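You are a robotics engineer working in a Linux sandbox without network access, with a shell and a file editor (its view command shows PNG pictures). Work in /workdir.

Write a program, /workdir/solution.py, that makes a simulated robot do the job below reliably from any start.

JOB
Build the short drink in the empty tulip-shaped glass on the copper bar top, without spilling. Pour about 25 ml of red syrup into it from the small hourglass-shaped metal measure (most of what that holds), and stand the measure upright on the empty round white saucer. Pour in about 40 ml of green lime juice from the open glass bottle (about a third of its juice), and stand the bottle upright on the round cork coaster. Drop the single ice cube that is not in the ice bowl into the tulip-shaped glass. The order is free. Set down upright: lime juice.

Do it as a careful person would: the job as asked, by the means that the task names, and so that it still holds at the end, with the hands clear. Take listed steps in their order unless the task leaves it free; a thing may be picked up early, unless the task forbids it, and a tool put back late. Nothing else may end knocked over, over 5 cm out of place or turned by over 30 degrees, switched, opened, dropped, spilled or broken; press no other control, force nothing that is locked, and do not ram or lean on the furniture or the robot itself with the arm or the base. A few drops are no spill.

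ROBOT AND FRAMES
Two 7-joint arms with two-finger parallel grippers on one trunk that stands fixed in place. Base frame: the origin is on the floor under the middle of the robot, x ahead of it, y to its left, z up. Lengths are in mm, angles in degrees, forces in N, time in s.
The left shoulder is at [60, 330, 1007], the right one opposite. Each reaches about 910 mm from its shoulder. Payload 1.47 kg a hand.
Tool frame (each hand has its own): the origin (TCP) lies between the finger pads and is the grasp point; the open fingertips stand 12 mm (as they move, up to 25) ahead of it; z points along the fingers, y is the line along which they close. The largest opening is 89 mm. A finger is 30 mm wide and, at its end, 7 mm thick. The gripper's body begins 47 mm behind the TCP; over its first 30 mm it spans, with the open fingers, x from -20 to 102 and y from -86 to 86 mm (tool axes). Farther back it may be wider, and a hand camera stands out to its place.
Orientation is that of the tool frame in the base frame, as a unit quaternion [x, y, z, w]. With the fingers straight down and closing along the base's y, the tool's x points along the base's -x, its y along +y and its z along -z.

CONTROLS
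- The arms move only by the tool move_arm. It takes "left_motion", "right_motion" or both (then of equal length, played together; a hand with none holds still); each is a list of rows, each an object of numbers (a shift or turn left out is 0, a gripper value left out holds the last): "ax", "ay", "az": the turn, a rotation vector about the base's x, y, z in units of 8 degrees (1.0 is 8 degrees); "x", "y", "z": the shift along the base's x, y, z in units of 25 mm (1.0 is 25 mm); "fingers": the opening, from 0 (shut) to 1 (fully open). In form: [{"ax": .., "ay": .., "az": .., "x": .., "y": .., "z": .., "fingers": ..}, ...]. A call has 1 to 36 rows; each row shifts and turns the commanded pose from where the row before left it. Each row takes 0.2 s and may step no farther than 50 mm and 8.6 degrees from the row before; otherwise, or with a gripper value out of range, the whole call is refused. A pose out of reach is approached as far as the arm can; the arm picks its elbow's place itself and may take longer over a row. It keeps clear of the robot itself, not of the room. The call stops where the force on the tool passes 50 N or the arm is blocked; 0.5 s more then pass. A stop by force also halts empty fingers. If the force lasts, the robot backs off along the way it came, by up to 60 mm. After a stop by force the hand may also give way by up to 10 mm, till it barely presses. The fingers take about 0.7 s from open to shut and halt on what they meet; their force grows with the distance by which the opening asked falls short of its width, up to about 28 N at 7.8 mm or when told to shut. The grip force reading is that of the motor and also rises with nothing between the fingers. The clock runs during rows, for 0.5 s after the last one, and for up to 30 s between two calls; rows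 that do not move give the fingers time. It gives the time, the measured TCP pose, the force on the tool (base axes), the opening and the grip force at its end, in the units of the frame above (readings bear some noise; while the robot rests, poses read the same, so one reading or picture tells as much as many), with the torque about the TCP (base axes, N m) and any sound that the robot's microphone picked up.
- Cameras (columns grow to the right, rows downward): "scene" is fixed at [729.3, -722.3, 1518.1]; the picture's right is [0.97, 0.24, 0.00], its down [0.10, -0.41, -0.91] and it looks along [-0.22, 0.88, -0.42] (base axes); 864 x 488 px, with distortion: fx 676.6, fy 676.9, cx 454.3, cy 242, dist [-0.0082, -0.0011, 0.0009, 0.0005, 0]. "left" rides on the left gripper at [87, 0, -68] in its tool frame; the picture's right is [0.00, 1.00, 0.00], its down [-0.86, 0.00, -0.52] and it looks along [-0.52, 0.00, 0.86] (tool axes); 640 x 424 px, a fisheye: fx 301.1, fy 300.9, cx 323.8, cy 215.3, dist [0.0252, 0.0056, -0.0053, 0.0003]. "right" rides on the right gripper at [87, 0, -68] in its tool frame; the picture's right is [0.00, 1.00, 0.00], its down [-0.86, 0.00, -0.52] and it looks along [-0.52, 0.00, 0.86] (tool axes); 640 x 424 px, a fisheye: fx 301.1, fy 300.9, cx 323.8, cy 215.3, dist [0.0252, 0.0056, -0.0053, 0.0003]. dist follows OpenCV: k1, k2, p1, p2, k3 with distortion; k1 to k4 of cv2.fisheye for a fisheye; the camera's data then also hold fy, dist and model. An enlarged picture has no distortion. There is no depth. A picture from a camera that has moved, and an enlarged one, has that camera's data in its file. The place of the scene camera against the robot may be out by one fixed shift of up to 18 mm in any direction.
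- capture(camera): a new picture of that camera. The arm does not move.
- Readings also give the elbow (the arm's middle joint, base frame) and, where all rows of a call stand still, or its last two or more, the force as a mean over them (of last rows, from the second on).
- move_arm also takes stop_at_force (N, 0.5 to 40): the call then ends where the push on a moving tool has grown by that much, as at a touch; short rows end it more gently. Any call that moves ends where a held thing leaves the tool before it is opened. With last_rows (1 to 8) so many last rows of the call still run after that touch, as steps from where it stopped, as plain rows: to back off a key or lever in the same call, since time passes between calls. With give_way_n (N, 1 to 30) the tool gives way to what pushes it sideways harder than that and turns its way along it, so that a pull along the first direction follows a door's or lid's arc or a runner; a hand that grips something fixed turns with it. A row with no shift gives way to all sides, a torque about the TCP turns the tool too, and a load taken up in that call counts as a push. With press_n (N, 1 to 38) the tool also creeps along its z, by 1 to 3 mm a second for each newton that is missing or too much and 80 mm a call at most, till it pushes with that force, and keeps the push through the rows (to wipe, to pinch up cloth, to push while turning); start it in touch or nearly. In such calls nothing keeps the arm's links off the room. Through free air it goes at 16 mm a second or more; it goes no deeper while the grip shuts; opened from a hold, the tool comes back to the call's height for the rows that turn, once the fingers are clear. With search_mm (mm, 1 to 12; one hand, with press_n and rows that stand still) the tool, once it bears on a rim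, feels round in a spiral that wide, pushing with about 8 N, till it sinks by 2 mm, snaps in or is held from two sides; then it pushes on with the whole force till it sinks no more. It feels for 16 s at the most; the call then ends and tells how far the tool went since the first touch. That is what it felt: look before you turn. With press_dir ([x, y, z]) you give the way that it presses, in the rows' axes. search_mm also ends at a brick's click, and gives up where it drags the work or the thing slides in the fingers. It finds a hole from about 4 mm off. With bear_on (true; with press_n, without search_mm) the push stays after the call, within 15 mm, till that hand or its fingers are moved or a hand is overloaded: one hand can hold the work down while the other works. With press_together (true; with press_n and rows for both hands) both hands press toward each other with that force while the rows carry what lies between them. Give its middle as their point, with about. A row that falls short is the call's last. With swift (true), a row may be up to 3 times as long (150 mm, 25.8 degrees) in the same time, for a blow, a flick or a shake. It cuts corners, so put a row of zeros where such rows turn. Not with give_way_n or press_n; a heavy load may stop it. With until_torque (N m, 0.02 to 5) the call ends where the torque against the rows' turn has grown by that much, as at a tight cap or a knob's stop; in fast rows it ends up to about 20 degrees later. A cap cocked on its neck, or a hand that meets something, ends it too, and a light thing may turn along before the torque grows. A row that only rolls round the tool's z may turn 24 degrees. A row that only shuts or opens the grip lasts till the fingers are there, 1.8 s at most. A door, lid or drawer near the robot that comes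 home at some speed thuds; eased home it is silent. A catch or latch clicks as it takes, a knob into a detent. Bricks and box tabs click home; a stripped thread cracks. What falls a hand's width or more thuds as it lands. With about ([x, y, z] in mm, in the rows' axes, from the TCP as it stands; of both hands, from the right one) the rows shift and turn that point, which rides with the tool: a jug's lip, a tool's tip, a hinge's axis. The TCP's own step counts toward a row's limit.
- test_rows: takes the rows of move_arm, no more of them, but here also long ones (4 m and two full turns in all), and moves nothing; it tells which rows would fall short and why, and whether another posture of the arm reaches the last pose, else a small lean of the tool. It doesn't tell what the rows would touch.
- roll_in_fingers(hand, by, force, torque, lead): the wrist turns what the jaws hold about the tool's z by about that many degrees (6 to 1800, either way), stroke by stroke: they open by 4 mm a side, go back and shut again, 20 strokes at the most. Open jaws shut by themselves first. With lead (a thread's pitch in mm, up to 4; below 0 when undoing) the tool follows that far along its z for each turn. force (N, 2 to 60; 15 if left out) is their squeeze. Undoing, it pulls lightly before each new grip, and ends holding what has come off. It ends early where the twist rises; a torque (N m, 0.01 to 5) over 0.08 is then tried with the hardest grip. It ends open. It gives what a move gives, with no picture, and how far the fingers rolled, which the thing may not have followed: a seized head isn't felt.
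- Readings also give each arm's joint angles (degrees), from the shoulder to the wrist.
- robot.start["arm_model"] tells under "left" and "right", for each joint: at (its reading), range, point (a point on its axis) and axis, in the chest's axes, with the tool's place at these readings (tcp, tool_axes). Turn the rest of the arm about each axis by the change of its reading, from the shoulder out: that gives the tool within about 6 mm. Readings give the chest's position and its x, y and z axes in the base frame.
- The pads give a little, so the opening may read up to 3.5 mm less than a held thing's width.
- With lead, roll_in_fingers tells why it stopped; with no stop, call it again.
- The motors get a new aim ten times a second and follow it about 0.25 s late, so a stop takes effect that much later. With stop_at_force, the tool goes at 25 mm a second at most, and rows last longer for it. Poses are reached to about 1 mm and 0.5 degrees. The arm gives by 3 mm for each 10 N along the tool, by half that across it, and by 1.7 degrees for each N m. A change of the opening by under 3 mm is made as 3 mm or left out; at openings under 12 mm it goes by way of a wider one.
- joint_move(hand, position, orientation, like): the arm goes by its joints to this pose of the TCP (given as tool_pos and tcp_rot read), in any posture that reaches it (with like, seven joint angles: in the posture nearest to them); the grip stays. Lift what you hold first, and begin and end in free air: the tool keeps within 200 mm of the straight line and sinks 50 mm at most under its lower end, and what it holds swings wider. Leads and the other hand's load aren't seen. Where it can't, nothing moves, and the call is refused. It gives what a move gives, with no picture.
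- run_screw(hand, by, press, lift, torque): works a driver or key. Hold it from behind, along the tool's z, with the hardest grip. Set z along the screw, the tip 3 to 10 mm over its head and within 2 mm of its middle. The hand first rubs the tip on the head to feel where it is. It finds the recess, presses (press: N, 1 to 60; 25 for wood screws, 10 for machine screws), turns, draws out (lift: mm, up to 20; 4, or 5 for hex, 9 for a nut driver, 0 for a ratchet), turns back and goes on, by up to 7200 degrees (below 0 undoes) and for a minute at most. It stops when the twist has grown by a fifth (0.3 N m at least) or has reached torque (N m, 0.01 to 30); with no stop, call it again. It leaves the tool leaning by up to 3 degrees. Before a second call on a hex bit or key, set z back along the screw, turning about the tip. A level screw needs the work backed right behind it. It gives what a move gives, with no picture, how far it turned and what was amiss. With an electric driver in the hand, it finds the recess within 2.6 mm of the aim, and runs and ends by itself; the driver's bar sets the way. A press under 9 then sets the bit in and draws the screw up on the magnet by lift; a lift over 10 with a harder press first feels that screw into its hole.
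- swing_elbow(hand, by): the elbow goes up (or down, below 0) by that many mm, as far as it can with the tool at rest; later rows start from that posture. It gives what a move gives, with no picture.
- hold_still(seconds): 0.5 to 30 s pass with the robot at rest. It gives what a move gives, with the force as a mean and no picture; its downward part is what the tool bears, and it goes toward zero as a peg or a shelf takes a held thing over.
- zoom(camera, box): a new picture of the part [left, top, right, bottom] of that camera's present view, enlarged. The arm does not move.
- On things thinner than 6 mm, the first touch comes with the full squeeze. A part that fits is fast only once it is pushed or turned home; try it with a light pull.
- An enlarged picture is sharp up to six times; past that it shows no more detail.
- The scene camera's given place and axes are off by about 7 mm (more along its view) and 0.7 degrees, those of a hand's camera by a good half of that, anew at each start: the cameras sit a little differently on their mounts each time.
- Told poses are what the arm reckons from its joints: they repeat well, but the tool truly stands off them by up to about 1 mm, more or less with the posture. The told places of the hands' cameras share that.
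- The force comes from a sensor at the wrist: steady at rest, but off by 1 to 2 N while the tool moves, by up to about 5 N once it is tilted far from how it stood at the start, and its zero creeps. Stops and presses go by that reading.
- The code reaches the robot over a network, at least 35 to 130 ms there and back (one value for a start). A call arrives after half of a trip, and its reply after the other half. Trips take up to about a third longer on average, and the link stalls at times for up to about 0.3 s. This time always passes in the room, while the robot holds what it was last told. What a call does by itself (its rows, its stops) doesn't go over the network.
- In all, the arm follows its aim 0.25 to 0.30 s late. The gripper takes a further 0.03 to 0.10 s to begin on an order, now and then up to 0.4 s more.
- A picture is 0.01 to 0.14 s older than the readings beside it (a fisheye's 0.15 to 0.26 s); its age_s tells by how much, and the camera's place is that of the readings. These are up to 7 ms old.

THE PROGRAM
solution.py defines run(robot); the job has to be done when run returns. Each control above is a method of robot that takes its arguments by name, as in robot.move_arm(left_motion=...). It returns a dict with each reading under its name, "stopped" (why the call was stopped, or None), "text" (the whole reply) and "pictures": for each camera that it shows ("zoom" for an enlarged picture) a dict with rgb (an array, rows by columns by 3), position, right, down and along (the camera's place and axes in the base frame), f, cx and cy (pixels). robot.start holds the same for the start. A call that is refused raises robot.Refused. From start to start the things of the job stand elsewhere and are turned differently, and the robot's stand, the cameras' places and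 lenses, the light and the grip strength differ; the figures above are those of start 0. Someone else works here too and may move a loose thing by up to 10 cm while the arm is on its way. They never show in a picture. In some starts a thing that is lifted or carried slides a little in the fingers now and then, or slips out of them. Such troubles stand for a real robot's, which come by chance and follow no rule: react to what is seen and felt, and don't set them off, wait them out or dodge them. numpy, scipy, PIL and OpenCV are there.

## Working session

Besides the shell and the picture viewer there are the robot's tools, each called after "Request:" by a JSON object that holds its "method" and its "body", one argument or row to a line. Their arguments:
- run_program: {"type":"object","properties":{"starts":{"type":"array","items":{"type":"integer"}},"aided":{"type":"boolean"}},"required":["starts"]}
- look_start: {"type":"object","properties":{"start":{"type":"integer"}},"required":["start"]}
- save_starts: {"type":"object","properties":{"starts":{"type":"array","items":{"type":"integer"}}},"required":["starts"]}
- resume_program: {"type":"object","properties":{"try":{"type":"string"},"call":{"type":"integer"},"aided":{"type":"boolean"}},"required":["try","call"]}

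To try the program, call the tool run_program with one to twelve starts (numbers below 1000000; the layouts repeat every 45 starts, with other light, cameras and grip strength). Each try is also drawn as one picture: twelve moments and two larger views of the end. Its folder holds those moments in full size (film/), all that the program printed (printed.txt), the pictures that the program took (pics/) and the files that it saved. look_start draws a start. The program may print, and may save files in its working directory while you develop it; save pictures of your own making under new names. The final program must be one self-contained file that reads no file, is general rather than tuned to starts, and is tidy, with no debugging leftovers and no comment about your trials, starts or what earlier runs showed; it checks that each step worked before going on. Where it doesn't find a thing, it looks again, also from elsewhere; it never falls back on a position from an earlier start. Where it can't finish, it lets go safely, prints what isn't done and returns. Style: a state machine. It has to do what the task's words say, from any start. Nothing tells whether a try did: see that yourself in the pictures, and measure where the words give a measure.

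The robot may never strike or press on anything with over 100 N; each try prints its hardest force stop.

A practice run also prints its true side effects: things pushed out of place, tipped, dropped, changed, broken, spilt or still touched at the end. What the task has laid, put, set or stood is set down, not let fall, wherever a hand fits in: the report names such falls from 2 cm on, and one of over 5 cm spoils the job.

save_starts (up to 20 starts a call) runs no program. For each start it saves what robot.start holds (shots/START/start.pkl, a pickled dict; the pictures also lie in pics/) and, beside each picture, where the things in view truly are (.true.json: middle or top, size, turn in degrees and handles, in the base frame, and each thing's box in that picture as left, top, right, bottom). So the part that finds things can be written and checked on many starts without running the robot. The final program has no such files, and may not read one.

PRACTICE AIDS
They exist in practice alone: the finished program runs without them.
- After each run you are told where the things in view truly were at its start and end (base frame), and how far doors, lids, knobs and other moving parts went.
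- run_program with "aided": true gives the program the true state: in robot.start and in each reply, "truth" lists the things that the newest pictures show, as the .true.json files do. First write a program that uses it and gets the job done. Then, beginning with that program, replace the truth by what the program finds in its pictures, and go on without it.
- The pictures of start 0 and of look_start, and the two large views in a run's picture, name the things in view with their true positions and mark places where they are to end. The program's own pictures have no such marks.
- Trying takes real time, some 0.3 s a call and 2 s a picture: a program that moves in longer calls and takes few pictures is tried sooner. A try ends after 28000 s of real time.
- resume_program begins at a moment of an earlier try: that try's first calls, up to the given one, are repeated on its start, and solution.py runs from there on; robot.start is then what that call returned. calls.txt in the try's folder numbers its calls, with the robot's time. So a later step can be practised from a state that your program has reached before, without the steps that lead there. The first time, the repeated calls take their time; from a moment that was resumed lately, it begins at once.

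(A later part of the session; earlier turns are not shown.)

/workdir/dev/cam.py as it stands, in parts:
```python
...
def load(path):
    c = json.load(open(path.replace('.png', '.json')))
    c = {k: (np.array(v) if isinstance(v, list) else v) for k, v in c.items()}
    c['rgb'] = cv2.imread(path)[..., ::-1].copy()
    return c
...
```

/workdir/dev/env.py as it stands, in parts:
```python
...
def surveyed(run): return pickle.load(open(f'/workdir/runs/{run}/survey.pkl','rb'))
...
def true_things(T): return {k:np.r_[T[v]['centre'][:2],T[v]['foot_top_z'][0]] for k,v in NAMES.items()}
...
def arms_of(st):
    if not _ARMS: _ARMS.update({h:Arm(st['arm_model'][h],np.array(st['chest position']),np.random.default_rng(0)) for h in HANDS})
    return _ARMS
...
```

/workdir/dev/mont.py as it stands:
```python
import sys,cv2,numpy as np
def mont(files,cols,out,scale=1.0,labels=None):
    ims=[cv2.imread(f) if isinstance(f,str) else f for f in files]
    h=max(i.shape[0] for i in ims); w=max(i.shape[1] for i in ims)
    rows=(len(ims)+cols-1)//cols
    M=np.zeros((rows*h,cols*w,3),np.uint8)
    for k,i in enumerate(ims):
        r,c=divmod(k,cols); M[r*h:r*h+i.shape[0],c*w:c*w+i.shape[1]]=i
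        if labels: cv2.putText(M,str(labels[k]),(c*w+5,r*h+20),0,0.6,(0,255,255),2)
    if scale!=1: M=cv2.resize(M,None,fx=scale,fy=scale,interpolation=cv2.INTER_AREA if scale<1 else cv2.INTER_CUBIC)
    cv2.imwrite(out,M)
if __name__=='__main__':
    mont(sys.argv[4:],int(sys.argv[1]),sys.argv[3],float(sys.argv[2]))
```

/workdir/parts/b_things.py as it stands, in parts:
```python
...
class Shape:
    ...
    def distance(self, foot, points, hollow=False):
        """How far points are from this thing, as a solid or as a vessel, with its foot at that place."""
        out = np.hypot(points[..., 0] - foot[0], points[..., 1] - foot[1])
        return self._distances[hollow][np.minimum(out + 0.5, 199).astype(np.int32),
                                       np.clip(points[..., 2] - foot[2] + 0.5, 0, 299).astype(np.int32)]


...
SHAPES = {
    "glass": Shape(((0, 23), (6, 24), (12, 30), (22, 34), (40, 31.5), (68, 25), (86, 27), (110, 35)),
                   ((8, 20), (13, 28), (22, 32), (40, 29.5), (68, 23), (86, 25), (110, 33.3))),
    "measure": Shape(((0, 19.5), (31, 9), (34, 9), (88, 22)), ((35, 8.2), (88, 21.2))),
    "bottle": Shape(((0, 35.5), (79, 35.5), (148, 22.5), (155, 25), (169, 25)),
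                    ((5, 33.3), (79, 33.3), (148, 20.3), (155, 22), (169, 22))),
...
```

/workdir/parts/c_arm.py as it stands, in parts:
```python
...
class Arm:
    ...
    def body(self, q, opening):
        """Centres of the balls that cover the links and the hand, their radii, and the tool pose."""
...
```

```bash
cd /workdir/runs; for s in 12 13 14 15 16 17; do echo == $s; cut -c1-260 031_start$s/log.txt; done
```

```text
== 12
    9    step [3] left from [  2.8 -50.4 -10.2 115.    0.2  83.1 -57.7] to [-18.8 -65.6 -13.  131.5   1.   65.4 -17.2] got [-59.7 -60.4  -1.4 129.4  34.4  76.3 -46. ] off 184 184
   18    step [10] right from [ -4.7 -44.7  -9.9 113.3  11.4  83.9 -74.2] to [-28.1 -59.1 -15.8 128.5  17.8  70.  -43.6] got [-54.9 -54.1  -7.  126.7  36.9  79.8 -60.4] off 116 116
   60    step [38] right from [-31.1 -58.3 -14.9 128.3  20.2  70.7 -45.8] to [-29.4 -76.5   5.6 134.6  33.4  79.4 -31.1] got [  69.9  -47.9   -5.6  111.8  137.5  -82.4 -134.2] off 406 406
   69    step [45] right from [-27.2 -76.5   5.4 135.   31.8  78.2 -29.5] to [-25.  -74.2  28.1 125.8  49.2  76.1 -19.4] got [-10.1 -66.9  28.3 127.2  36.   66.1  -9.7] off 80 80
   70    step [46] right from [-10.1 -66.9  28.3 127.2  36.   66.1  -9.7] to [-25.  -74.2  28.1 125.8  49.2  76.1 -19.4] got [-10.1 -66.9  28.2 127.3  36.1  66.   -9.8] off 80 80
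   71    step [47] right from [-10.1 -66.9  28.2 127.3  36.1  66.   -9.8] to [-25.  -74.2  28.1 125.8  49.2  76.1 -19.4] got [-10.1 -66.9  28.2 127.3  36.1  66.   -9.8] off 80 80
   72    step [48] right from [-10.1 -66.9  28.2 127.3  36.1  66.   -9.8] to [-25.  -74.2  28.1 125.8  49.2  76.1 -19.4] got [-10.1 -66.9  28.2 127.3  36.1  66.   -9.8] off 80 80
   74    step [49] right from [-10.1 -66.9  28.2 127.3  36.1  66.   -9.8] to [-25.  -74.2  28.1 125.8  49.2  76.1 -19.4] got [-10.1 -66.9  28.2 127.3  36.1  66.   -9.8] off 80 80
   75    step [50] right from [-10.1 -66.9  28.2 127.3  36.1  66.   -9.8] to [-25.  -74.2  28.1 125.8  49.2  76.1 -19.4] got [-10.1 -66.9  28.2 127.3  36.1  66.   -9.8] off 80 80
   75 view failed [ 310.  -70. 1370.] no free way for the right arm
  150 {'glass': [528.0, -23.0], 'measure': [436.0, 208.0], 'bottle': [571.0, 303.0], 'cube': [468.0, 121.0], 'coaster': [782.0, -51.0], 'saucer': [797.0, 153.0]}
  238 MOVE [71] measure left True None {'cost': 4.2, 'pitch': 45.3, 'opening': 65.1, 'foot': [-61.1, 0.0, 68.7], 'grasp_yaw': 65.1, 'way_in': [-22.9, -49.4, 65.4], 'pour_yaw': 35.5, 'pour_side': 0.0, 'stand_yaw': 11.4}
  265 approach cost [0.3]
  278 closed [86] 21.9 (array([0. , 0.3, 0.4]), 'tilt', 0, 'open', 41.6)
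  285 lifted [89] weight 0.940 (array([ 0.2, -0.5,  0.9]), 'tilt', 0, 'open', 41.6)
  287 replanned [3.5] [0.]
  309 at pour [93] [26.6]
  316 None
  334 replanned [1.4]
  351 down [108] True [[0.1 0.1 0.2]] [-0.8, 0.9, 0.6]
  356 left [112] ('measure', [798.0, 153.0, 990.0], 'tilt', 0) [[797. 153. 946.]]
  363 MOVE [119] bottle left True None {'cost': 5.3, 'pitch': 18.0, 'opening': 89.0, 'foot': [-54.7, 0.0, 26.4], 'grasp_yaw': 73.0, 'way_in': [-3.8, -12.5, 93.7], 'pour_yaw': -7.5, 'pour_side': -90.0, 'stand_yaw': -31.4}
  370    MOVED [122] lime juice bottle [571.0, 303.0, 1025.0] [627.0, 267.0, 1025.0]
  370    step [123] left from [-10.4 -13.   15.9  90.2 -15.8  89.4   9.8] to [ -7.7  14.5  45.8 104.8 -73.9 103.7 121.9] got [ -6.5  12.8  44.2 103.9 -73.8 103.2 123.8] off 16 16
  378    MOVED [126] lime juice bottle [627.0, 267.0, 1025.0] [658.0, 264.0, 1025.0]
  408 MOVE [129] bottle left True None {'cost': 5.2, 'pitch': 21.0, 'opening': 89.0, 'foot': [-53.3, 0.0, 28.9], 'grasp_yaw': 50.8, 'way_in': [-13.6, -16.7, 90.4], 'pour_yaw': -17.6, 'pour_side': -90.0, 'stand_yaw': -28.4}
  438 approach cost [0.4]
  451 closed [144] 22.4 (array([-0.7, -0.1,  0.1]), 'tilt', 0, 'open', 69.3)
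  456 lifted [148] weight 3.350 (array([-1. , -0.2,  0.4]), 'tilt', 0, 'open', 69.3)
  457 replanned [3.8] [-90.]
  469 at pour [152] [-16.2]
  472 juice 96.14958670284118 90.92406568638243 88.36161429688829
  516 juice 66.18993287514436
  522 replanned [1.4]
  544 down [170] True [[0.4 1.3 1.1]] [-0.1, -0.1, -3.0]
  551 left [174] ('bottle', [783.0, -49.0, 1030.0], 'tilt', 0) [[782. -51. 946.]]
  558 MOVE [179] cube right False None {'cost': 3.4, 'pitch': 48.7, 'opening': 63.7, 'foot': [-17.4, 0.0, 30.8], 'grasp_yaw': -5.0, 'way_in': [-54.4, 4.8, 65.1], 'stand_yaw': -16.3}
  567    MOVED [182] tulip glass [528.0, -23.0, 995.0] [498.0, 69.0, 974.0]
  567    MOVED [182] ice cube [468.0, 121.0, 952.0] [447.0, 183.0, 952.0]
  585 MOVE [189] cube left False None {'cost': 3.7, 'pitch': 45.8, 'opening': 56.6, 'foot': [-19.7, 0.0, 30.6], 'grasp_yaw': 24.0, 'way_in': [-35.7, -15.9, 80.2], 'stand_yaw': -40.7}
  595 approach cost [0.4]
  610 closed [202] 22.5 (array([ 0.1,  0.4, -0.2]), 'tilt', 0, 'open', 26.0)
  615 lifted [205] weight 0.130 (array([-0.5, -0.4,  0.4]), 'tilt', 0, 'open', 26.0)
  616 replanned [2.8]
  630    MOVED [211] tulip glass [498.0, 69.0, 974.0] [508.0, 72.0, 974.0]
  635 left [215] ('cube', [680.0, 136.0, 953.0], 'tilt', 90) [[ 498.    69.  1018.9]]
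== 13
   61    step [37] right from [-47.4 -57.9  -6.  127.8  26.3  74.3 -42.4] to [-31.3 -78.    6.8 134.2  32.9  80.6 -27.8] got [  60.2  -45.7   -2.7  110.8  142.3  -80.2 -135.9] off 387 387
   70    step [44] right from [-28.9 -77.9   6.7 134.6  31.4  79.2 -26.5] to [-24.8 -74.   27.6 125.9  49.4  76.5 -20.6] got [-15.9 -69.7  27.9 126.9  42.2  70.2 -15.3] off 49 49
   72    step [45] right from [-15.9 -69.7  27.9 126.9  42.2  70.2 -15.3] to [-24.8 -74.   27.6 125.9  49.4  76.5 -20.6] got [-13.6 -68.7  27.7 127.2  40.2  68.7 -13.9] off 61 61
   73    step [46] right from [-13.6 -68.7  27.7 127.2  40.2  68.7 -13.9] to [-24.8 -74.   27.6 125.9  49.4  76.5 -20.6] got [-11.7 -67.8  27.6 127.4  38.5  67.5 -12.6] off 71 71
   74    step [47] right from [-11.7 -67.8  27.6 127.4  38.5  67.5 -12.6] to [-24.8 -74.   27.6 125.9  49.4  76.5 -20.6] got [-15.7 -69.7  27.8 127.   42.   70.  -15.2] off 50 50
   76    step [48] right from [-15.7 -69.7  27.8 127.   42.   70.  -15.2] to [-24.8 -74.   27.6 125.9  49.4  76.5 -20.6] got [-14.1 -69.   27.7 127.2  40.7  69.  -14.2] off 58 58
   77    step [49] right from [-14.1 -69.   27.7 127.2  40.7  69.  -14.2] to [-24.8 -74.   27.6 125.9  49.4  76.5 -20.6] got [-11.6 -67.8  27.6 127.5  38.4  67.4 -12.5] off 71 71
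   77 view failed [ 310.  -70. 1370.] no free way for the right arm
  145 {'glass': [497.0, 137.0], 'measure': [471.0, 224.0], 'bottle': [558.0, 381.0], 'cube': [593.0, 238.0], 'coaster': [692.0, 178.0], 'saucer': [904.0, 175.0]}
  243 MOVE [70] measure left True None {'cost': 5.0, 'pitch': 38.1, 'opening': 64.2, 'foot': [-65.4, 0.0, 61.8], 'grasp_yaw': -51.4, 'way_in': [-34.3, 43.0, 64.6], 'pour_yaw': -13.9, 'pour_side': 0.0, 'stand_yaw': -5.6}
  268 approach cost [0.4]
  281 closed [83] 25.7 (array([-0.2,  0.4,  1.1]), 'tilt', 0, 'open', 41.5)
  288 lifted [86] weight 0.900 (array([-0.2, -0. ,  1.1]), 'tilt', 0, 'open', 41.5)
  290 replanned [3.7] [0.]
  308 at pour [90] [-32.7]
  318 None
  340 replanned [1.7]
  359 down [106] True [[ 0.3 -0.2  0.8]] [0.1, 0.6, 0.0]
  364 left [110] ('measure', [905.0, 174.0, 990.0], 'tilt', 0) [[904. 175. 946.]]
  370 MOVE [114] bottle left True None {'cost': 5.2, 'pitch': 20.1, 'opening': 89.0, 'foot': [-59.8, 0.0, 29.1], 'grasp_yaw': 103.0, 'way_in': [5.3, -22.8, 89.6], 'pour_yaw': 11.1, 'pour_side': -90.0, 'stand_yaw': -19.9}
  379 approach cost [0.7]
  389 closed [128] 25.7 (array([0.8, 0.4, 0.8]), 'tilt', 0, 'open', 70.8)
  394 lifted [132] weight 3.390 (array([-12.4,   0.5,   5.6]), 'tilt', 0, 'open', 70.8)
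  396 replanned [4.1] [-90.]
  400    # 133 move_arm ['stopped in row 7 (left hand): the held thing left the tool; the commanded pose is now the measured one']
  400  at, yaw = plan['pour_feet'][0, -1], plan['pour_yaw']
    ~~~~~^^^^^^^^
  File "solution.py", line 1368, in carry
    rig.glide(hand, np.concatenate([k[0] for k in ks]), np.concatenate([k[1] for k in ks]), BRIMFUL)
    ~~~~~~~~~^^^^^^^^^^^^^^^^^^^^^^^^^^^^^^^^^^^^^^^^^^^^^^^^^^^^^^^^^^^^^^^^^^^^^^^^^^^^^^^^^^^^^^^
  File "solution.py", line 905, in glide
    raise Trouble(f"the {hand} arm did not get through: {stopped or 'out of reach'}")
<run_path>.Trouble: the left arm did not get through: stopped in row 7 (left hand): the held thing left the tool; the commanded pose is now the measured one

== 14
   15    step [8] left from [  5.7 -48.8 -11.7 111.2  -1.5  84.8 -55.9] to [-19.2 -64.6 -12.1 132.    0.3  63.9 -15.3] got [-59.8 -60.4   0.  129.8  34.1  74.3 -44. ] off 181 181
  127 {'glass': [524.0, 82.0], 'measure': [646.0, -30.0], 'bottle': [423.0, 232.0], 'cube': [382.0, -120.0], 'coaster': [847.0, 28.0], 'saucer': [812.0, 188.0]}
  229 MOVE [59] measure left True None {'cost': 4.4, 'pitch': 40.0, 'opening': 69.8, 'foot': [-64.1, 0.0, 61.3], 'grasp_yaw': -101.3, 'way_in': [2.3, 11.6, 94.1], 'pour_yaw': -94.7, 'pour_side': 0.0, 'stand_yaw': -26.4}
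  246    step [62] left from [-54.1 -30.2   6.8  87.9  50.1  95.3 -71.4] to [-77.5 -32.9  36.8  79.7  56.   97.1 -76.5] got [-72.  -30.7  36.   80.1  52.1  94.2 -75.2] off 18 18
  248    step [63] left from [-72.  -30.7  36.   80.1  52.1  94.2 -75.2] to [-96.2 -35.3  64.9  71.8  59.6  96.9 -80.2] got [-94.2 -32.4  67.4  71.8  55.4  94.5 -78.7] off 16 16
  254 approach cost [0.3]
  267 closed [75] 25.8 (array([-0.8,  0.7, -0.2]), 'tilt', 0, 'open', 41.6)
  273 lifted [78] weight 0.990 (array([-0.5,  0.5, -0.4]), 'tilt', 0, 'open', 41.6)
  274 replanned [3.7] [0.]
  288   carried [80] (array([-2. ,  1.5, -0.1]), 'tilt', 2, 'open', 41.6)
  292 at pour [82] [-98.9]
  304 None
  325 replanned [1.6]
  334   carried [93] (array([-2.4,  4.2,  0.8]), 'tilt', 6, 'open', 41.1)
  342 down [97] True [[ 0.4 -0.2  3.9]] [-0.6, -0.1, 0.1]
  348 left [101] ('measure', [808.0, 180.0, 990.0], 'tilt', 0) [[812. 188. 946.]]
  351    step [103] left from [-117.3  -30.3   96.8   83.7   65.8   59.9  -66.6] to [-97.8 -30.1  67.2  86.7  62.   69.4 -67.1] got [-95.  -27.1  67.9  87.1  58.2  66.4 -66. ] off 17 17
  352    step [104] left from [-95.  -27.1  67.9  87.1  58.2  66.4 -66. ] to [-78.7 -29.5  38.4  89.8  57.6  78.5 -67.7] got [-73.5 -27.8  36.5  90.2  54.4  76.  -66.3] off 15 15
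  356 MOVE [108] bottle left True None {'cost': 5.3, 'pitch': 16.6, 'opening': 89.0, 'foot': [-56.9, 0.0, 24.8], 'grasp_yaw': 39.0, 'way_in': [-54.8, -44.4, 2.4], 'pour_yaw': 3.4, 'pour_side': -90.0, 'stand_yaw': -22.6}
  367 approach cost [0.3]
  376 closed [124] 26.6 (array([1.3, 0.2, 0.6]), 'tilt', 0, 'open', 69.7)
  380 lifted [128] weight 3.310 (array([1.1, 0.6, 0.6]), 'tilt', 0, 'open', 69.7)
  382 replanned [3.8] [-90.]
  388   carried [130] (array([1.6, 0. , 0.8]), 'tilt', 1, 'open', 69.7)
  392 at pour [132] [-8.3]
  395 juice 95.45285056731335 106.25226066799473 88.42140587802248
  437 juice 69.67361355278352
  444 replanned [1.6]
  455   carried [146] (array([-3.5,  0.3,  2.5]), 'tilt', 1, 'open', 68.4)
  465 down [150] True [[-0.6  0.1  5.1]] [-0.4, -0.4, 0.0]
  470 left [154] ('bottle', [849.0, 27.0, 1030.0], 'tilt', 0) [[847.  28. 946.]]
  477 MOVE [159] cube left False None {'cost': 3.6, 'pitch': 67.1, 'opening': 63.0, 'foot': [-9.3, 0.0, 32.2], 'grasp_yaw': -73.0, 'way_in': [-16.0, 52.2, 65.1], 'stand_yaw': -49.7}
  485 approach cost [0.4]
  493 closed [173] 22.4 (array([-0.9, -0.1,  0.4]), 'tilt', 0, 'open', 26.0)
  496 lifted [176] weight 0.210 (array([-0.7, -0.2,  0.5]), 'tilt', 0, 'open', 26.0)
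  496 replanned [3.3]
  513 left [186] ('cube', [531.0, 81.0, 970.0], 'tilt', 15) [[ 524.    82.  1037.9]]
== 15
    6    step [1] left from [-13.3 -44.3 -12.3 104.8 -19.2  96.2  76.5] to [ 12.7 -70.2 -13.7 131.2 -35.4  73.   24.7] got [-13.3 -44.3 -12.3 104.8 -19.2  96.2  76.5] off 170 inf
    7    step [1] left from [-13.3 -44.3 -12.3 104.8 -19.2  96.2  76.5] to [ 12.7 -70.2 -13.7 131.2 -35.4  73.   24.7] got [-13.3 -44.3 -12.3 104.8 -19.2  96.2  76.5] off 170 inf
    8    step [1] left from [-13.3 -44.3 -12.3 104.8 -19.2  96.2  76.5] to [  6.9 -67.  -14.1 125.1 -33.7  77.3  38.3] got [-13.3 -44.3 -12.3 104.8 -19.2  96.2  76.5] off 142 inf
   10    step [2] left from [-13.3 -44.3 -12.3 104.8 -19.2  96.2  76.5] to [ 10.5 -63.1 -18.3 115.9 -41.6  72.   30.5] got [-27.6 -54.5 -11.3 118.5  -6.6  59.    5.1] off 169 169
   52    step [32] left from [ 16.2 -40.3 -37.7 112.3 -24.4  57.6   1.4] to [ 39.4 -61.6 -37.5  95.9  -7.6  83.5 -32.4] got [ 14.6 -45.3 -40.3  95.6  18.1  85.5 -52.4] off 129 129
   54    step [34] left from [ 32.3 -55.8 -36.1  93.2   2.9  81.3 -38.1] to [ 39.4 -61.6 -37.5  95.9  -7.6  83.5 -32.4] got [ 15.  -45.1 -40.6  95.3  18.3  85.9 -52.3] off 129 129
   56    step [35] left from [ 15.  -45.1 -40.6  95.3  18.3  85.9 -52.3] to [ 39.4 -61.6 -37.5  95.9  -7.6  83.5 -32.4] got [ 15.  -45.2 -40.6  95.3  18.2  85.9 -52.3] off 128 128
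   57    step [36] left from [ 15.  -45.2 -40.6  95.3  18.2  85.9 -52.3] to [ 27.8 -56.6 -38.5  97.9   5.8  84.1 -43.9] got [ 14.7 -48.3 -39.3  97.6  18.5  86.5 -54.1] off 68 68
   61    step [39] left from [ 30.7 -57.8 -31.9  98.6   6.7 106.9 -34.7] to [ 39.4 -61.6 -37.5  95.9  -7.6  83.5 -32.4] got [ 15.1 -45.1 -40.7  95.1  18.1  85.9 -52.4] off 128 128
   64    step [41] left from [ 28.7 -53.1 -51.5  85.1  -6.8  79.4 -63.3] to [ 39.4 -61.6 -37.5  95.9  -7.6  83.5 -32.4] got [ 14.9 -45.4 -40.6  95.5  18.1  85.7 -52.2] off 128 128
   64 view failed [ 330.  520. 1480.] no free way for the left arm
   64    step [41] right from [-46.6 -54.2  -8.4 123.8  27.2  78.6 -47.7] to [-41.1 -76.4   4.  132.7  40.2  88.2 -40.3] got [-46.6 -54.2  -8.4 123.8  27.2  78.6 -47.7] off 180 inf
   67    step [43] right from [-41.7 -67.9   1.3 129.2  34.9  80.1 -38.6] to [-41.1 -76.4   4.  132.7  40.2  88.2 -40.3] got [-37.8 -76.3   4.  133.1  38.3  86.2 -38.4] off 16 16
   70    step [45] right from [-37.8 -76.3   4.  133.1  38.3  86.2 -38.4] to [-15.1 -68.9  28.6 126.2  40.3  69.4 -12.4] got [ -9.9 -66.4  28.4 126.7  35.4  66.2  -8.8] off 28 28
  126 {'glass': [559.0, 95.0], 'measure': [612.0, 333.0], 'bottle': [403.0, 16.0], 'cube': [474.0, 114.0], 'coaster': [762.0, 26.0], 'saucer': [756.0, 224.0]}
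  242 MOVE [66] measure left True None {'cost': 4.3, 'pitch': 51.3, 'opening': 69.6, 'foot': [-49.9, 0.0, 74.3], 'grasp_yaw': 46.5, 'way_in': [-37.7, -39.7, 65.0], 'pour_yaw': 12.9, 'pour_side': 0.0, 'stand_yaw': -0.2}
  268 approach cost [0.4]
  286 closed [79] 20.8 (array([ 0.2, -0.4,  0.6]), 'tilt', 0, 'open', 42.2)
  292 lifted [82] weight 1.230 (array([-0.5, -0.5,  0.8]), 'tilt', 0, 'open', 42.2)
  293 replanned [3.3] [0.]
  316 at pour [86] [14.4]
  325 None
  344 replanned [1.2]
  351   carried [97] (array([ 1.2, -0.2,  1.9]), 'tilt', 2, 'open', 42.2)
  361 down [101] True [[-0.1 -0.3  1.4]] [0.2, 0.3, 1.1]
  366 left [105] ('measure', [759.0, 225.0, 990.0], 'tilt', 0) [[756. 224. 946.]]
  372 MOVE [109] bottle right True None {'cost': 4.2, 'pitch': 12.7, 'opening': 89.0, 'foot': [-52.6, 0.0, 18.4], 'grasp_yaw': 7.3, 'way_in': [-8.9, -1.1, 94.9], 'pour_yaw': 9.0, 'pour_side': 90.0, 'stand_yaw': 15.9}
  382 approach cost [0.3]
  395 closed [125] 21.1 (array([ 0.4, -0.2,  0.1]), 'tilt', 0, 'open', 70.0)
  401 lifted [129] weight 3.100 (array([ 0.2,  0.1, -0.2]), 'tilt', 0, 'open', 70.0)
  403 replanned [3.3] [90.]
  413 at pour [133] [9.1]
  416 juice 94.40774636402158 96.846322838369 88.51125722013718
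  455 juice 66.18993287514436
  462 replanned [1.1]
  483 down [151] True [[ 0.7 -0.5  0.3]] [0.6, 0.5, -0.1]
  492 left [155] ('bottle', [763.0, 26.0, 1030.0], 'tilt', 0) [[762.  26. 946.]]
  500 MOVE [162] cube left False None {'cost': 3.4, 'pitch': 47.7, 'opening': 61.1, 'foot': [-18.1, 0.0, 30.7], 'grasp_yaw': -21.0, 'way_in': [-51.0, 19.6, 65.1], 'stand_yaw': -19.8}
  507    step [168] left from [ 115.6   26.4 -124.   108.4  -88.2  -19.2   95.7] to [ 140.5   38.  -137.7  133.4 -125.2  -43.7  134.1] got [ 135.5   41.5 -136.   134.7 -119.7  -47.3  129.2] off 24 24
  509 approach cost [0.3]
  521 closed [177] 20.6 (array([ 0.4,  0.5, -1. ]), 'tilt', 0, 'open', 25.8)
  525 lifted [180] weight 0.320 (array([-0.4, -0.6, -0.5]), 'tilt', 0, 'open', 25.8)
  526 replanned [2.9]
  544 left [190] ('cube', [554.0, 97.0, 968.0], 'tilt', 11) [[ 559.    95.  1035.1]]
== 16
    8    step [3] left from [  4.  -50.1 -11.4 110.9  -0.2  86.9 -58. ] to [-18.8 -65.6 -13.  131.5   1.   65.4 -17.2] got [-58.2 -60.7  -1.8 129.6  33.4  75.5 -45.1] off 178 178
   15    step [9] right from [ -0.8 -42.7 -10.3 110.7   9.   83.2 -70.4] to [-23.6 -60.2 -17.2 128.7  14.   68.9 -40.4] got [-55.3 -53.9  -6.8 126.4  37.   80.1 -60.3] off 138 138
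   55    step [37] right from [-25.1 -59.6 -16.8 128.4  15.4  69.5 -41.5] to [-23.5 -76.    5.2 135.1  29.2  76.6 -27.2] got [  6.5 -74.8   1.1 136.8   4.4  68.4  -4.1] off 147 147
   61    step [41] right from [-21.5 -75.9   5.  135.2  27.7  75.8 -25.7] to [-19.3 -71.4  28.4 126.4  44.5  71.9 -16.1] got [-10.3 -67.2  28.3 127.3  36.2  66.1  -9.6] off 48 48
   62    step [42] right from [-10.3 -67.2  28.3 127.3  36.2  66.1  -9.6] to [-19.3 -71.4  28.4 126.4  44.5  71.9 -16.1] got [-10.2 -67.2  28.2 127.5  36.4  66.   -9.8] off 48 48
   63    step [43] right from [-10.2 -67.2  28.2 127.5  36.4  66.   -9.8] to [-19.3 -71.4  28.4 126.4  44.5  71.9 -16.1] got [-10.2 -67.2  28.2 127.5  36.4  66.   -9.8] off 48 48
   64    step [44] right from [-10.2 -67.2  28.2 127.5  36.4  66.   -9.8] to [-19.3 -71.4  28.4 126.4  44.5  71.9 -16.1] got [-10.2 -67.2  28.2 127.5  36.4  66.   -9.8] off 48 48
   66    step [45] right from [-10.2 -67.2  28.2 127.5  36.4  66.   -9.8] to [-19.3 -71.4  28.4 126.4  44.5  71.9 -16.1] got [-10.2 -67.2  28.2 127.5  36.4  66.   -9.8] off 48 48
   67    step [46] right from [-10.2 -67.2  28.2 127.5  36.4  66.   -9.8] to [-19.3 -71.4  28.4 126.4  44.5  71.9 -16.1] got [-10.2 -67.2  28.2 127.5  36.4  66.   -9.8] off 48 48
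   67 view failed [ 310.  -70. 1370.] no free way for the right arm
  127 {'glass': [487.0, -58.0], 'measure': [562.0, 211.0], 'bottle': [570.0, 314.0], 'cube': [567.0, 76.0], 'coaster': [663.0, 102.0], 'saucer': [866.0, 36.0]}
  242 MOVE [67] measure left True None {'cost': 4.5, 'pitch': 31.8, 'opening': 71.0, 'foot': [-69.8, 0.0, 53.2], 'grasp_yaw': 37.5, 'way_in': [-11.3, -8.7, 93.3], 'pour_yaw': 20.8, 'pour_side': 0.0, 'stand_yaw': 9.4}
  266    MOVED [70] lime juice bottle [570.0, 314.0, 1025.0] [564.0, 310.0, 1025.0]
  271 approach cost [0.4]
  283 closed [81] 27.7 (array([ 0.3,  0.6, -0.2]), 'tilt', 0, 'open', 42.8)
  290 lifted [84] weight 0.800 (array([ 0.2,  0.4, -0.1]), 'tilt', 0, 'open', 42.8)
  292 replanned [3.7] [0.]
  313 at pour [88] [19.7]
  323 None
  343 replanned [1.4]
  351   carried [99] (array([ 2. , -0.3, -0.9]), 'tilt', 2, 'open', 42.8)
  360 down [103] True [[-0.3 -0.4 -0.9]] [-3.8, 0.2, 2.8]
  366 left [107] ('measure', [867.0, 35.0, 990.0], 'tilt', 0) [[866.  36. 946.]]
  375 MOVE [116] bottle left True None {'cost': 4.4, 'pitch': 15.4, 'opening': 89.0, 'foot': [-60.3, 0.0, 22.5], 'grasp_yaw': 73.5, 'way_in': [-16.9, -57.0, 58.3], 'pour_yaw': 37.0, 'pour_side': -90.0, 'stand_yaw': -8.9}
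  384    MOVED [119] lime juice bottle [564.0, 310.0, 1025.0] [593.0, 315.0, 1025.0]
  392    MOVED [123] lime juice bottle [593.0, 315.0, 1025.0] [586.0, 353.0, 1025.0]
  418 MOVE [126] bottle left True None {'cost': 4.4, 'pitch': 15.1, 'opening': 89.0, 'foot': [-58.7, 0.0, 21.4], 'grasp_yaw': 81.7, 'way_in': [-5.4, -36.8, 81.5], 'pour_yaw': 10.2, 'pour_side': -90.0, 'stand_yaw': -15.9}
  448 approach cost [0.3]
  462 closed [141] 27.5 (array([ 0.8,  0.8, -0.3]), 'tilt', 0, 'open', 70.8)
  466 lifted [145] weight 3.400 (array([0.2, 0.8, 0.5]), 'tilt', 0, 'open', 70.8)
  468 replanned [3.7] [-90.]
  481 at pour [149] [11.5]
  484 juice 116.0065665653844 111.12941361668958 86.7289922019886
  527 juice 101.72347578706385
  533 replanned [1.6]
  545   carried [163] (array([ 4.7, -1. ,  0.9]), 'tilt', 1, 'open', 70.8)
  554 down [167] True [[-0.3 -0.2 -4.6]] [-4.6, 0.9, 0.5]
  559 left [171] ('bottle', [666.0, 103.0, 1030.0], 'tilt', 0) [[663. 102. 946.]]
  568 MOVE [180] cube left False None {'cost': 3.8, 'pitch': 56.0, 'opening': 60.9, 'foot': [-13.9, 0.0, 31.4], 'grasp_yaw': -44.0, 'way_in': [-39.3, 38.0, 65.1], 'stand_yaw': -30.2}
  575 approach cost [0.9]
  584 closed [192] 27.1 (array([ 0.7,  0.3, -0.8]), 'tilt', 0, 'open', 26.0)
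  588 lifted [195] weight 0.480 (array([-0.4, -0. , -0.4]), 'tilt', 0, 'open', 26.0)
  588 replanned [3.1]
  606 left [205] ('cube', [487.0, -57.0, 965.0], 'tilt', 0) [[ 487.   -58.  1036.4]]
== 17
   19    step [13] left from [-32.4 -77.2   6.7 132.8  31.2  82.  -26.9] to [-26.3 -75.4  27.1 127.4  53.2  76.6 -24.6] got [-15.2 -70.1  27.6 128.5  44.3  68.4 -18.2] off 61 61
   20    step [14] left from [-15.2 -70.1  27.6 128.5  44.3  68.4 -18.2] to [-26.3 -75.4  27.1 127.4  53.2  76.6 -24.6] got [-13.2 -69.2  27.4 128.8  42.6  67.1 -17.1] off 71 71
   21    step [15] left from [-13.2 -69.2  27.4 128.8  42.6  67.1 -17.1] to [-26.3 -75.4  27.1 127.4  53.2  76.6 -24.6] got [-14.8 -70.   27.5 128.7  44.   68.1 -18.1] off 62 62
   22    step [16] left from [-14.8 -70.   27.5 128.7  44.   68.1 -18.1] to [-26.3 -75.4  27.1 127.4  53.2  76.6 -24.6] got [-13.3 -69.3  27.4 128.8  42.7  67.2 -17.1] off 70 70
   24    step [17] left from [-13.3 -69.3  27.4 128.8  42.7  67.2 -17.1] to [-26.3 -75.4  27.1 127.4  53.2  76.6 -24.6] got [-15.  -70.1  27.5 128.6  44.2  68.3 -18.2] off 61 61
   25    step [18] left from [-15.  -70.1  27.5 128.6  44.2  68.3 -18.2] to [-26.3 -75.4  27.1 127.4  53.2  76.6 -24.6] got [-13.  -69.2  27.3 128.8  42.4  67.  -17. ] off 72 72
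   25 view failed [ 310.   70. 1370.] no free way for the left arm
   57    step [39] right from [-47.4 -57.6  -6.  127.5  26.1  74.5 -42.1] to [-40.6 -76.8   6.7 132.3  38.3  85.7 -34.9] got [ 17.5 -73.6   0.  135.4  -7.3  70.4   8. ] off 275 275
   62    step [43] right from [-41.9 -77.1   6.8 132.1  39.   86.3 -35.7] to [-32.2 -74.8  24.4 128.1  62.9  83.7 -39.1] got [-28.7 -73.2  24.8 128.2  60.4  80.9 -37.8] off 19 19
   65    step [45] right from [-28.7 -73.2  24.8 128.2  60.4  80.9 -37.8] to [-43.  -55.6  27.7 118.5  50.5  78.  -38.1] got [-39.6 -54.4  27.  119.   48.2  75.7 -36.5] off 16 16
  108 {'glass': [744.0, -3.0], 'measure': [569.0, 242.0], 'bottle': [590.0, 77.0], 'cube': [767.0, -87.0], 'coaster': [911.0, -55.0], 'saucer': [758.0, 222.0]}
  190 MOVE [68] measure right True None {'cost': 10.2, 'pitch': 14.4, 'opening': 68.6, 'foot': [-78.5, 0.0, 30.8], 'grasp_yaw': 37.2, 'way_in': [-37.6, -28.5, 73.3], 'pour_yaw': 10.2, 'pour_side': -20.0, 'stand_yaw': 5.4}
  210    step [70] right from [-20.1 -20.5   3.2  94.9   4.1  71.7 -27.6] to [ -6.1   7.5  57.8  82.8 -71.6  37.4  43. ] got [-20.1 -20.5   3.2  94.9   4.1  71.7 -27.6] off 489 inf
  222 approach cost [1.5]
  236 closed [83] 23.0 (array([-0.3, -0.2,  0.2]), 'tilt', 0, 'open', 43.2)
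  242 lifted [86] weight 1.020 (array([0.4, 0.3, 0.6]), 'tilt', 0, 'open', 43.2)
  245 replanned [8.] [-20.]
  264 at pour [90] [8.5]
  273 None
  299 replanned [4.7]
  322 down [105] True [[ 0.7 -0.8  0.6]] [-0.7, 2.1, 2.0]
  329 left [109] ('measure', [756.0, 219.0, 990.0], 'tilt', 0) [[754.9 219.5 946. ]]
  339 MOVE [115] bottle right True None {'cost': 8.5, 'pitch': 19.3, 'opening': 89.0, 'foot': [-51.5, 0.0, 23.3], 'grasp_yaw': 72.1, 'way_in': [-12.6, -38.9, 78.8], 'pour_yaw': 70.2, 'pour_side': -90.0, 'stand_yaw': 18.7}
  345    step [120] right from [  62.6   11.9  -64.3  107.4   92.8   73.7 -109.4] to [  79.7   21.6  -76.   111.4  101.8   72.6 -109.2] got [  77.7   18.7  -72.3  111.5   99.9   69.9 -109.7] off 15 15
  345    step [121] right from [  77.7   18.7  -72.3  111.5   99.9   69.9 -109.7] to [  95.9   30.6  -86.3  115.4  110.4   70.8 -109. ] got [  95.2   27.5  -84.2  115.1  108.3   68.3 -109.6] off 16 16
  349 approach cost [0.3]
  359 closed [131] 22.5 (array([ 0.6, -0. ,  0.3]), 'tilt', 0, 'open', 70.4)
  364 lifted [135] weight 3.630 (array([ 0.4, -0.2,  0.2]), 'tilt', 0, 'open', 70.4)
  365 replanned [6.5] [-90.]
  377 at pour [139] [42.7]
  381 juice 85.69854466992369 87.09201694097935 89.2829242056761
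  421 juice 36.927015182975246
  427 replanned [4.]
  433   carried [153] (array([-2.7, -0.5, -0.5]), 'tilt', 1, 'open', 68.8)
  446 down [157] True [[ 0.8 -0.2  3.1]] [-0.7, 1.1, 0.3]
  454 left [161] ('bottle', [909.0, -56.0, 1030.0], 'tilt', 0) [[911. -55. 946.]]
  462 MOVE [168] cube right False None {'cost': 5.2, 'pitch': 45.1, 'opening': 55.4, 'foot': [-18.8, 0.0, 30.5], 'grasp_yaw': 20.0, 'way_in': [-46.4, -16.9, 71.1], 'stand_yaw': 20.4}
  468 approach cost [2.2]
  482 closed [180] 22.4 (array([-0.7,  0.4,  0.5]), 'tilt', 0, 'open', 26.0)
  487 lifted [183] weight 0.160 (array([-0.6,  0. ,  0.3]), 'tilt', 0, 'open', 26.0)
  487 replanned [2.8]
  507 left [193] ('cube', [739.0, 2.0, 971.0], 'tilt', 20) [[ 744.   -3. 1035.]]
```

View /workdir/runs/031_start12/film.png

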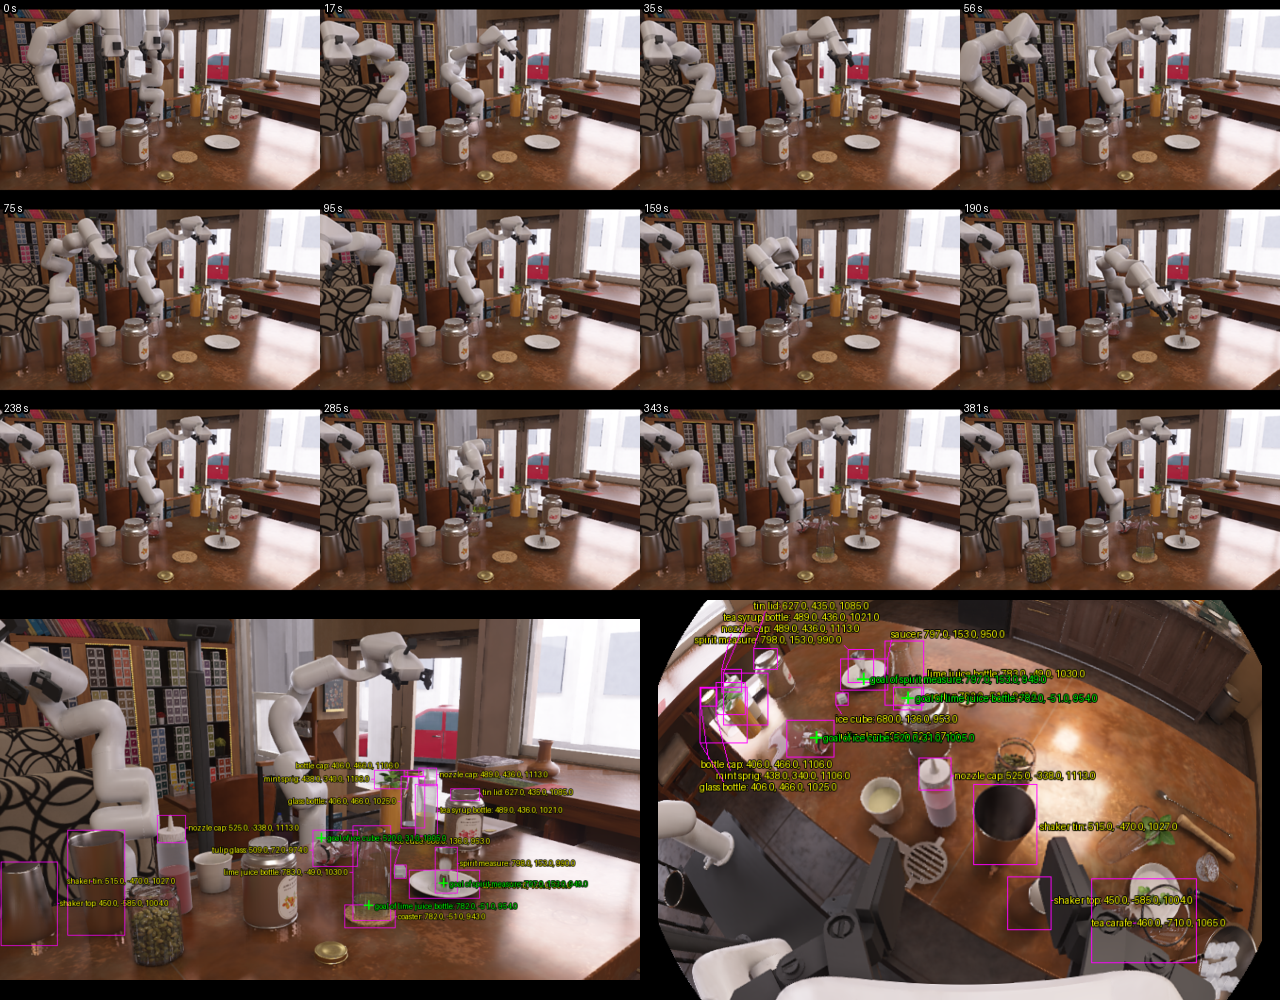

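```bash
cd /workdir/runs; sed -n 117,130p 031_start12/calls.txt | cut -c1-420; echo; sed -n 178,190p 031_start12/calls.txt | cut -c1-420; ls 031_start12 031_start12/film; cat 031_start12/printed.txt
```

```text
117 198.1 s joint_move
118 199.3 s move_arm
119 199.4 s capture
120 201.0 s move_arm
121 203.2 s joint_move
122 204.8 s joint_move
123 207.8 s joint_move
124 207.9 s capture
125 208.0 s zoom
126 208.2 s zoom
127 210.6 s joint_move
128 214.2 s joint_move
129 216.2 s joint_move
130 237.5 s move_arm

178 317.1 s move_arm
179 317.2 s capture
180 319.0 s move_arm
181 320.9 s joint_move
182 323.1 s joint_move
183 326.7 s joint_move
184 326.8 s capture
185 326.9 s zoom
186 330.9 s joint_move
187 333.0 s joint_move
188 334.5 s joint_move
189 336.6 s joint_move
190 343.1 s move_arm
031_start12:
calls.txt
film
film.png
log.txt
mount.pkl
pics
printed.txt
shots.pkl
solution.py
steps.pkl
survey.pkl

031_start12/film:
00_0s.png
01_17s.png
02_35s.png
03_56s.png
04_75s.png
05_95s.png
06_159s.png
07_190s.png
08_238s.png
09_285s.png
10_343s.png
11_381s.png
```

```bash
cd /workdir; export OMP_NUM_THREADS=1 OPENBLAS_NUM_THREADS=1; cat > /tmp/a.py <<'E'
exec(open('/workdir/dev/env.py').read())
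for run in ('031_start12','031_start16'):
    views,T,st=surveyed(run); arms=arms_of(st); S=pickle.load(open(f'runs/{run}/steps.pkl','rb'))
    th=true_things(T); print(run,th)
    for i,(h,q0,q,got,oq,ok) in enumerate(S):
        Q=q0+np.linspace(0,1,30)[:,None]*(got-q0)
        c,r,tcp,tool=arms[h].body(Q,89.)
        out=[]
        for n in ('bottle','glass'):
            d=SHAPES[n].distance(th[n],c)-r
            if d.min()<60: k=np.unravel_index(d.argmin(),d.shape); out.append((n,round(float(d.min())),k[0].item(),k[1].item()))
        if out: print(i,h,np.degrees(q0),np.degrees(got),tcp[0],tcp[-1],out)
E
python3 /tmp/a.py
```

```text
031_start12 {'glass': array([528., -23., 940.]), 'measure': array([436., 208., 940.]), 'bottle': array([571., 303., 940.]), 'cube': array([468., 121., 940.]), 'coaster': array([782., -51., 940.]), 'saucer': array([797., 153., 940.])}
60 left [-10.4 -13.   15.9  90.2 -15.8  89.4   9.8] [ -6.5  12.8  44.2 103.9 -73.8 103.2 123.8] [ 496.1  343.6 1242.3] [ 565.8  282.9 1111.4] [('bottle', -8, 22, 40)]
61 left [ -6.5  12.8  44.2 103.9 -73.8 103.2 123.8] [ -6.4  13.6  41.2  99.4 -82.8  98.4 129.9] [ 565.8  282.9 1111.4] [ 613.6  294.4 1158.4] [('bottle', -2, 12, 26)]
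62 left [ -6.4  13.6  41.2  99.4 -82.8  98.4 129.9] [-15.5 -17.6 -11.6  90.6  12.8  96.8 -11.6] [ 613.6  294.4 1158.4] [ 422.4  464.8 1253.7] [('bottle', 19, 0, 26)]
66 left [-20.6 -12.7   3.3  97.8 -23.3  90.8  24.4] [-12.3   8.9  49.4 106.9 -87.3  81.3 117.3] [ 425.8  544.6 1191.3] [ 632.6  215.2 1150.4] [('bottle', 26, 27, 26)]
67 left [-12.3   8.9  49.4 106.9 -87.3  81.3 117.3] [-13.   13.3  47.5 106.5 -82.   80.5 113.4] [ 632.6  215.2 1150.4] [ 638.5  239.9 1090.6] [('bottle', 9, 29, 29)]
73 right [ 36.  -13.2 -32.5  98.   17.6  77.8 -11.2] [116.   11.5 -55.  107.1 -35.6  54.7  85.8] [ 526.  -251.2 1200.7] [ 406.9  126.4 1040. ] [('glass', 0, 21, 41)]
74 right [116.   11.5 -55.  107.1 -35.6  54.7  85.8] [ 54.2  -9.8 -41.7  96.3   4.8  69.8   2.8] [ 406.9  126.4 1040. ] [ 563.6 -217.9 1187.1] [('glass', 8, 9, 39)]
81 left [ -4.3 -25.2  37.8 128.8 -16.9  35.9  47.8] [-10.7 -26.2  15.5 117.4   3.1  55.6   8.9] [ 490.5   68.6 1115.2] [ 520.9  272.9 1189.6] [('bottle', 58, 21, 26), ('glass', 52, 0, 39)]
031_start16 {'glass': array([487., -58., 940.]), 'measure': array([562., 211., 940.]), 'bottle': array([570., 314., 940.]), 'cube': array([567.,  76., 940.]), 'coaster': array([663., 102., 940.]), 'saucer': array([866.,  36., 940.])}
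46 left [-27.4 -11.4  19.5  85.1  -3.6  65.  -23.3] [-62.3  13.9  97.8 107.2 -60.   72.4  69. ] [ 580.1  395.6 1334.4] [ 595.4  205.1 1097.2] [('bottle', -6, 22, 26)]
47 left [-62.3  13.9  97.8 107.2 -60.   72.4  69. ] [-75.1  24.9 123.9 120.3 -79.4  85.9 104.8] [ 595.4  205.1 1097.2] [ 543.9  196.4 1121.3] [('bottle', 32, 0, 26)]
57 left [ -4.2 -14.9  12.2  91.8 -10.1  93.    2.2] [  0.   19.4  43.3 104.9 -74.5 108.9 128.1] [ 470.5  307.1 1230.6] [ 551.9  251.7 1062. ] [('bottle', -6, 18, 41), ('glass', 44, 29, 19)]
58 left [  0.   19.4  43.3 104.9 -74.5 108.9 128.1] [ -1.9 -12.1   5.2  89.9 -17.3  87.   33.3] [ 551.9  251.7 1062. ] [ 507.4  372.6 1246. ] [('bottle', -8, 10, 42), ('glass', 44, 0, 19)]
64 left [ 46.    7.6 -25.5  83.9 -47.6  90.5  97.5] [ 52.4  20.  -28.   98.9 -60.6  94.5 119. ] [ 590.6  312.9 1206.8] [ 579.2  311.6 1084. ] [('bottle', 2, 19, 26)]
73 left [ -6.3 -23.3  -7.5 113.9  35.2  62.5 -55.1] [  4.4 -14.7  16.1 131.8  30.6  33.9 -43.9] [ 525.8  341.4 1222.4] [ 523.4  118.2 1039.1] [('bottle', 15, 13, 26)]
```

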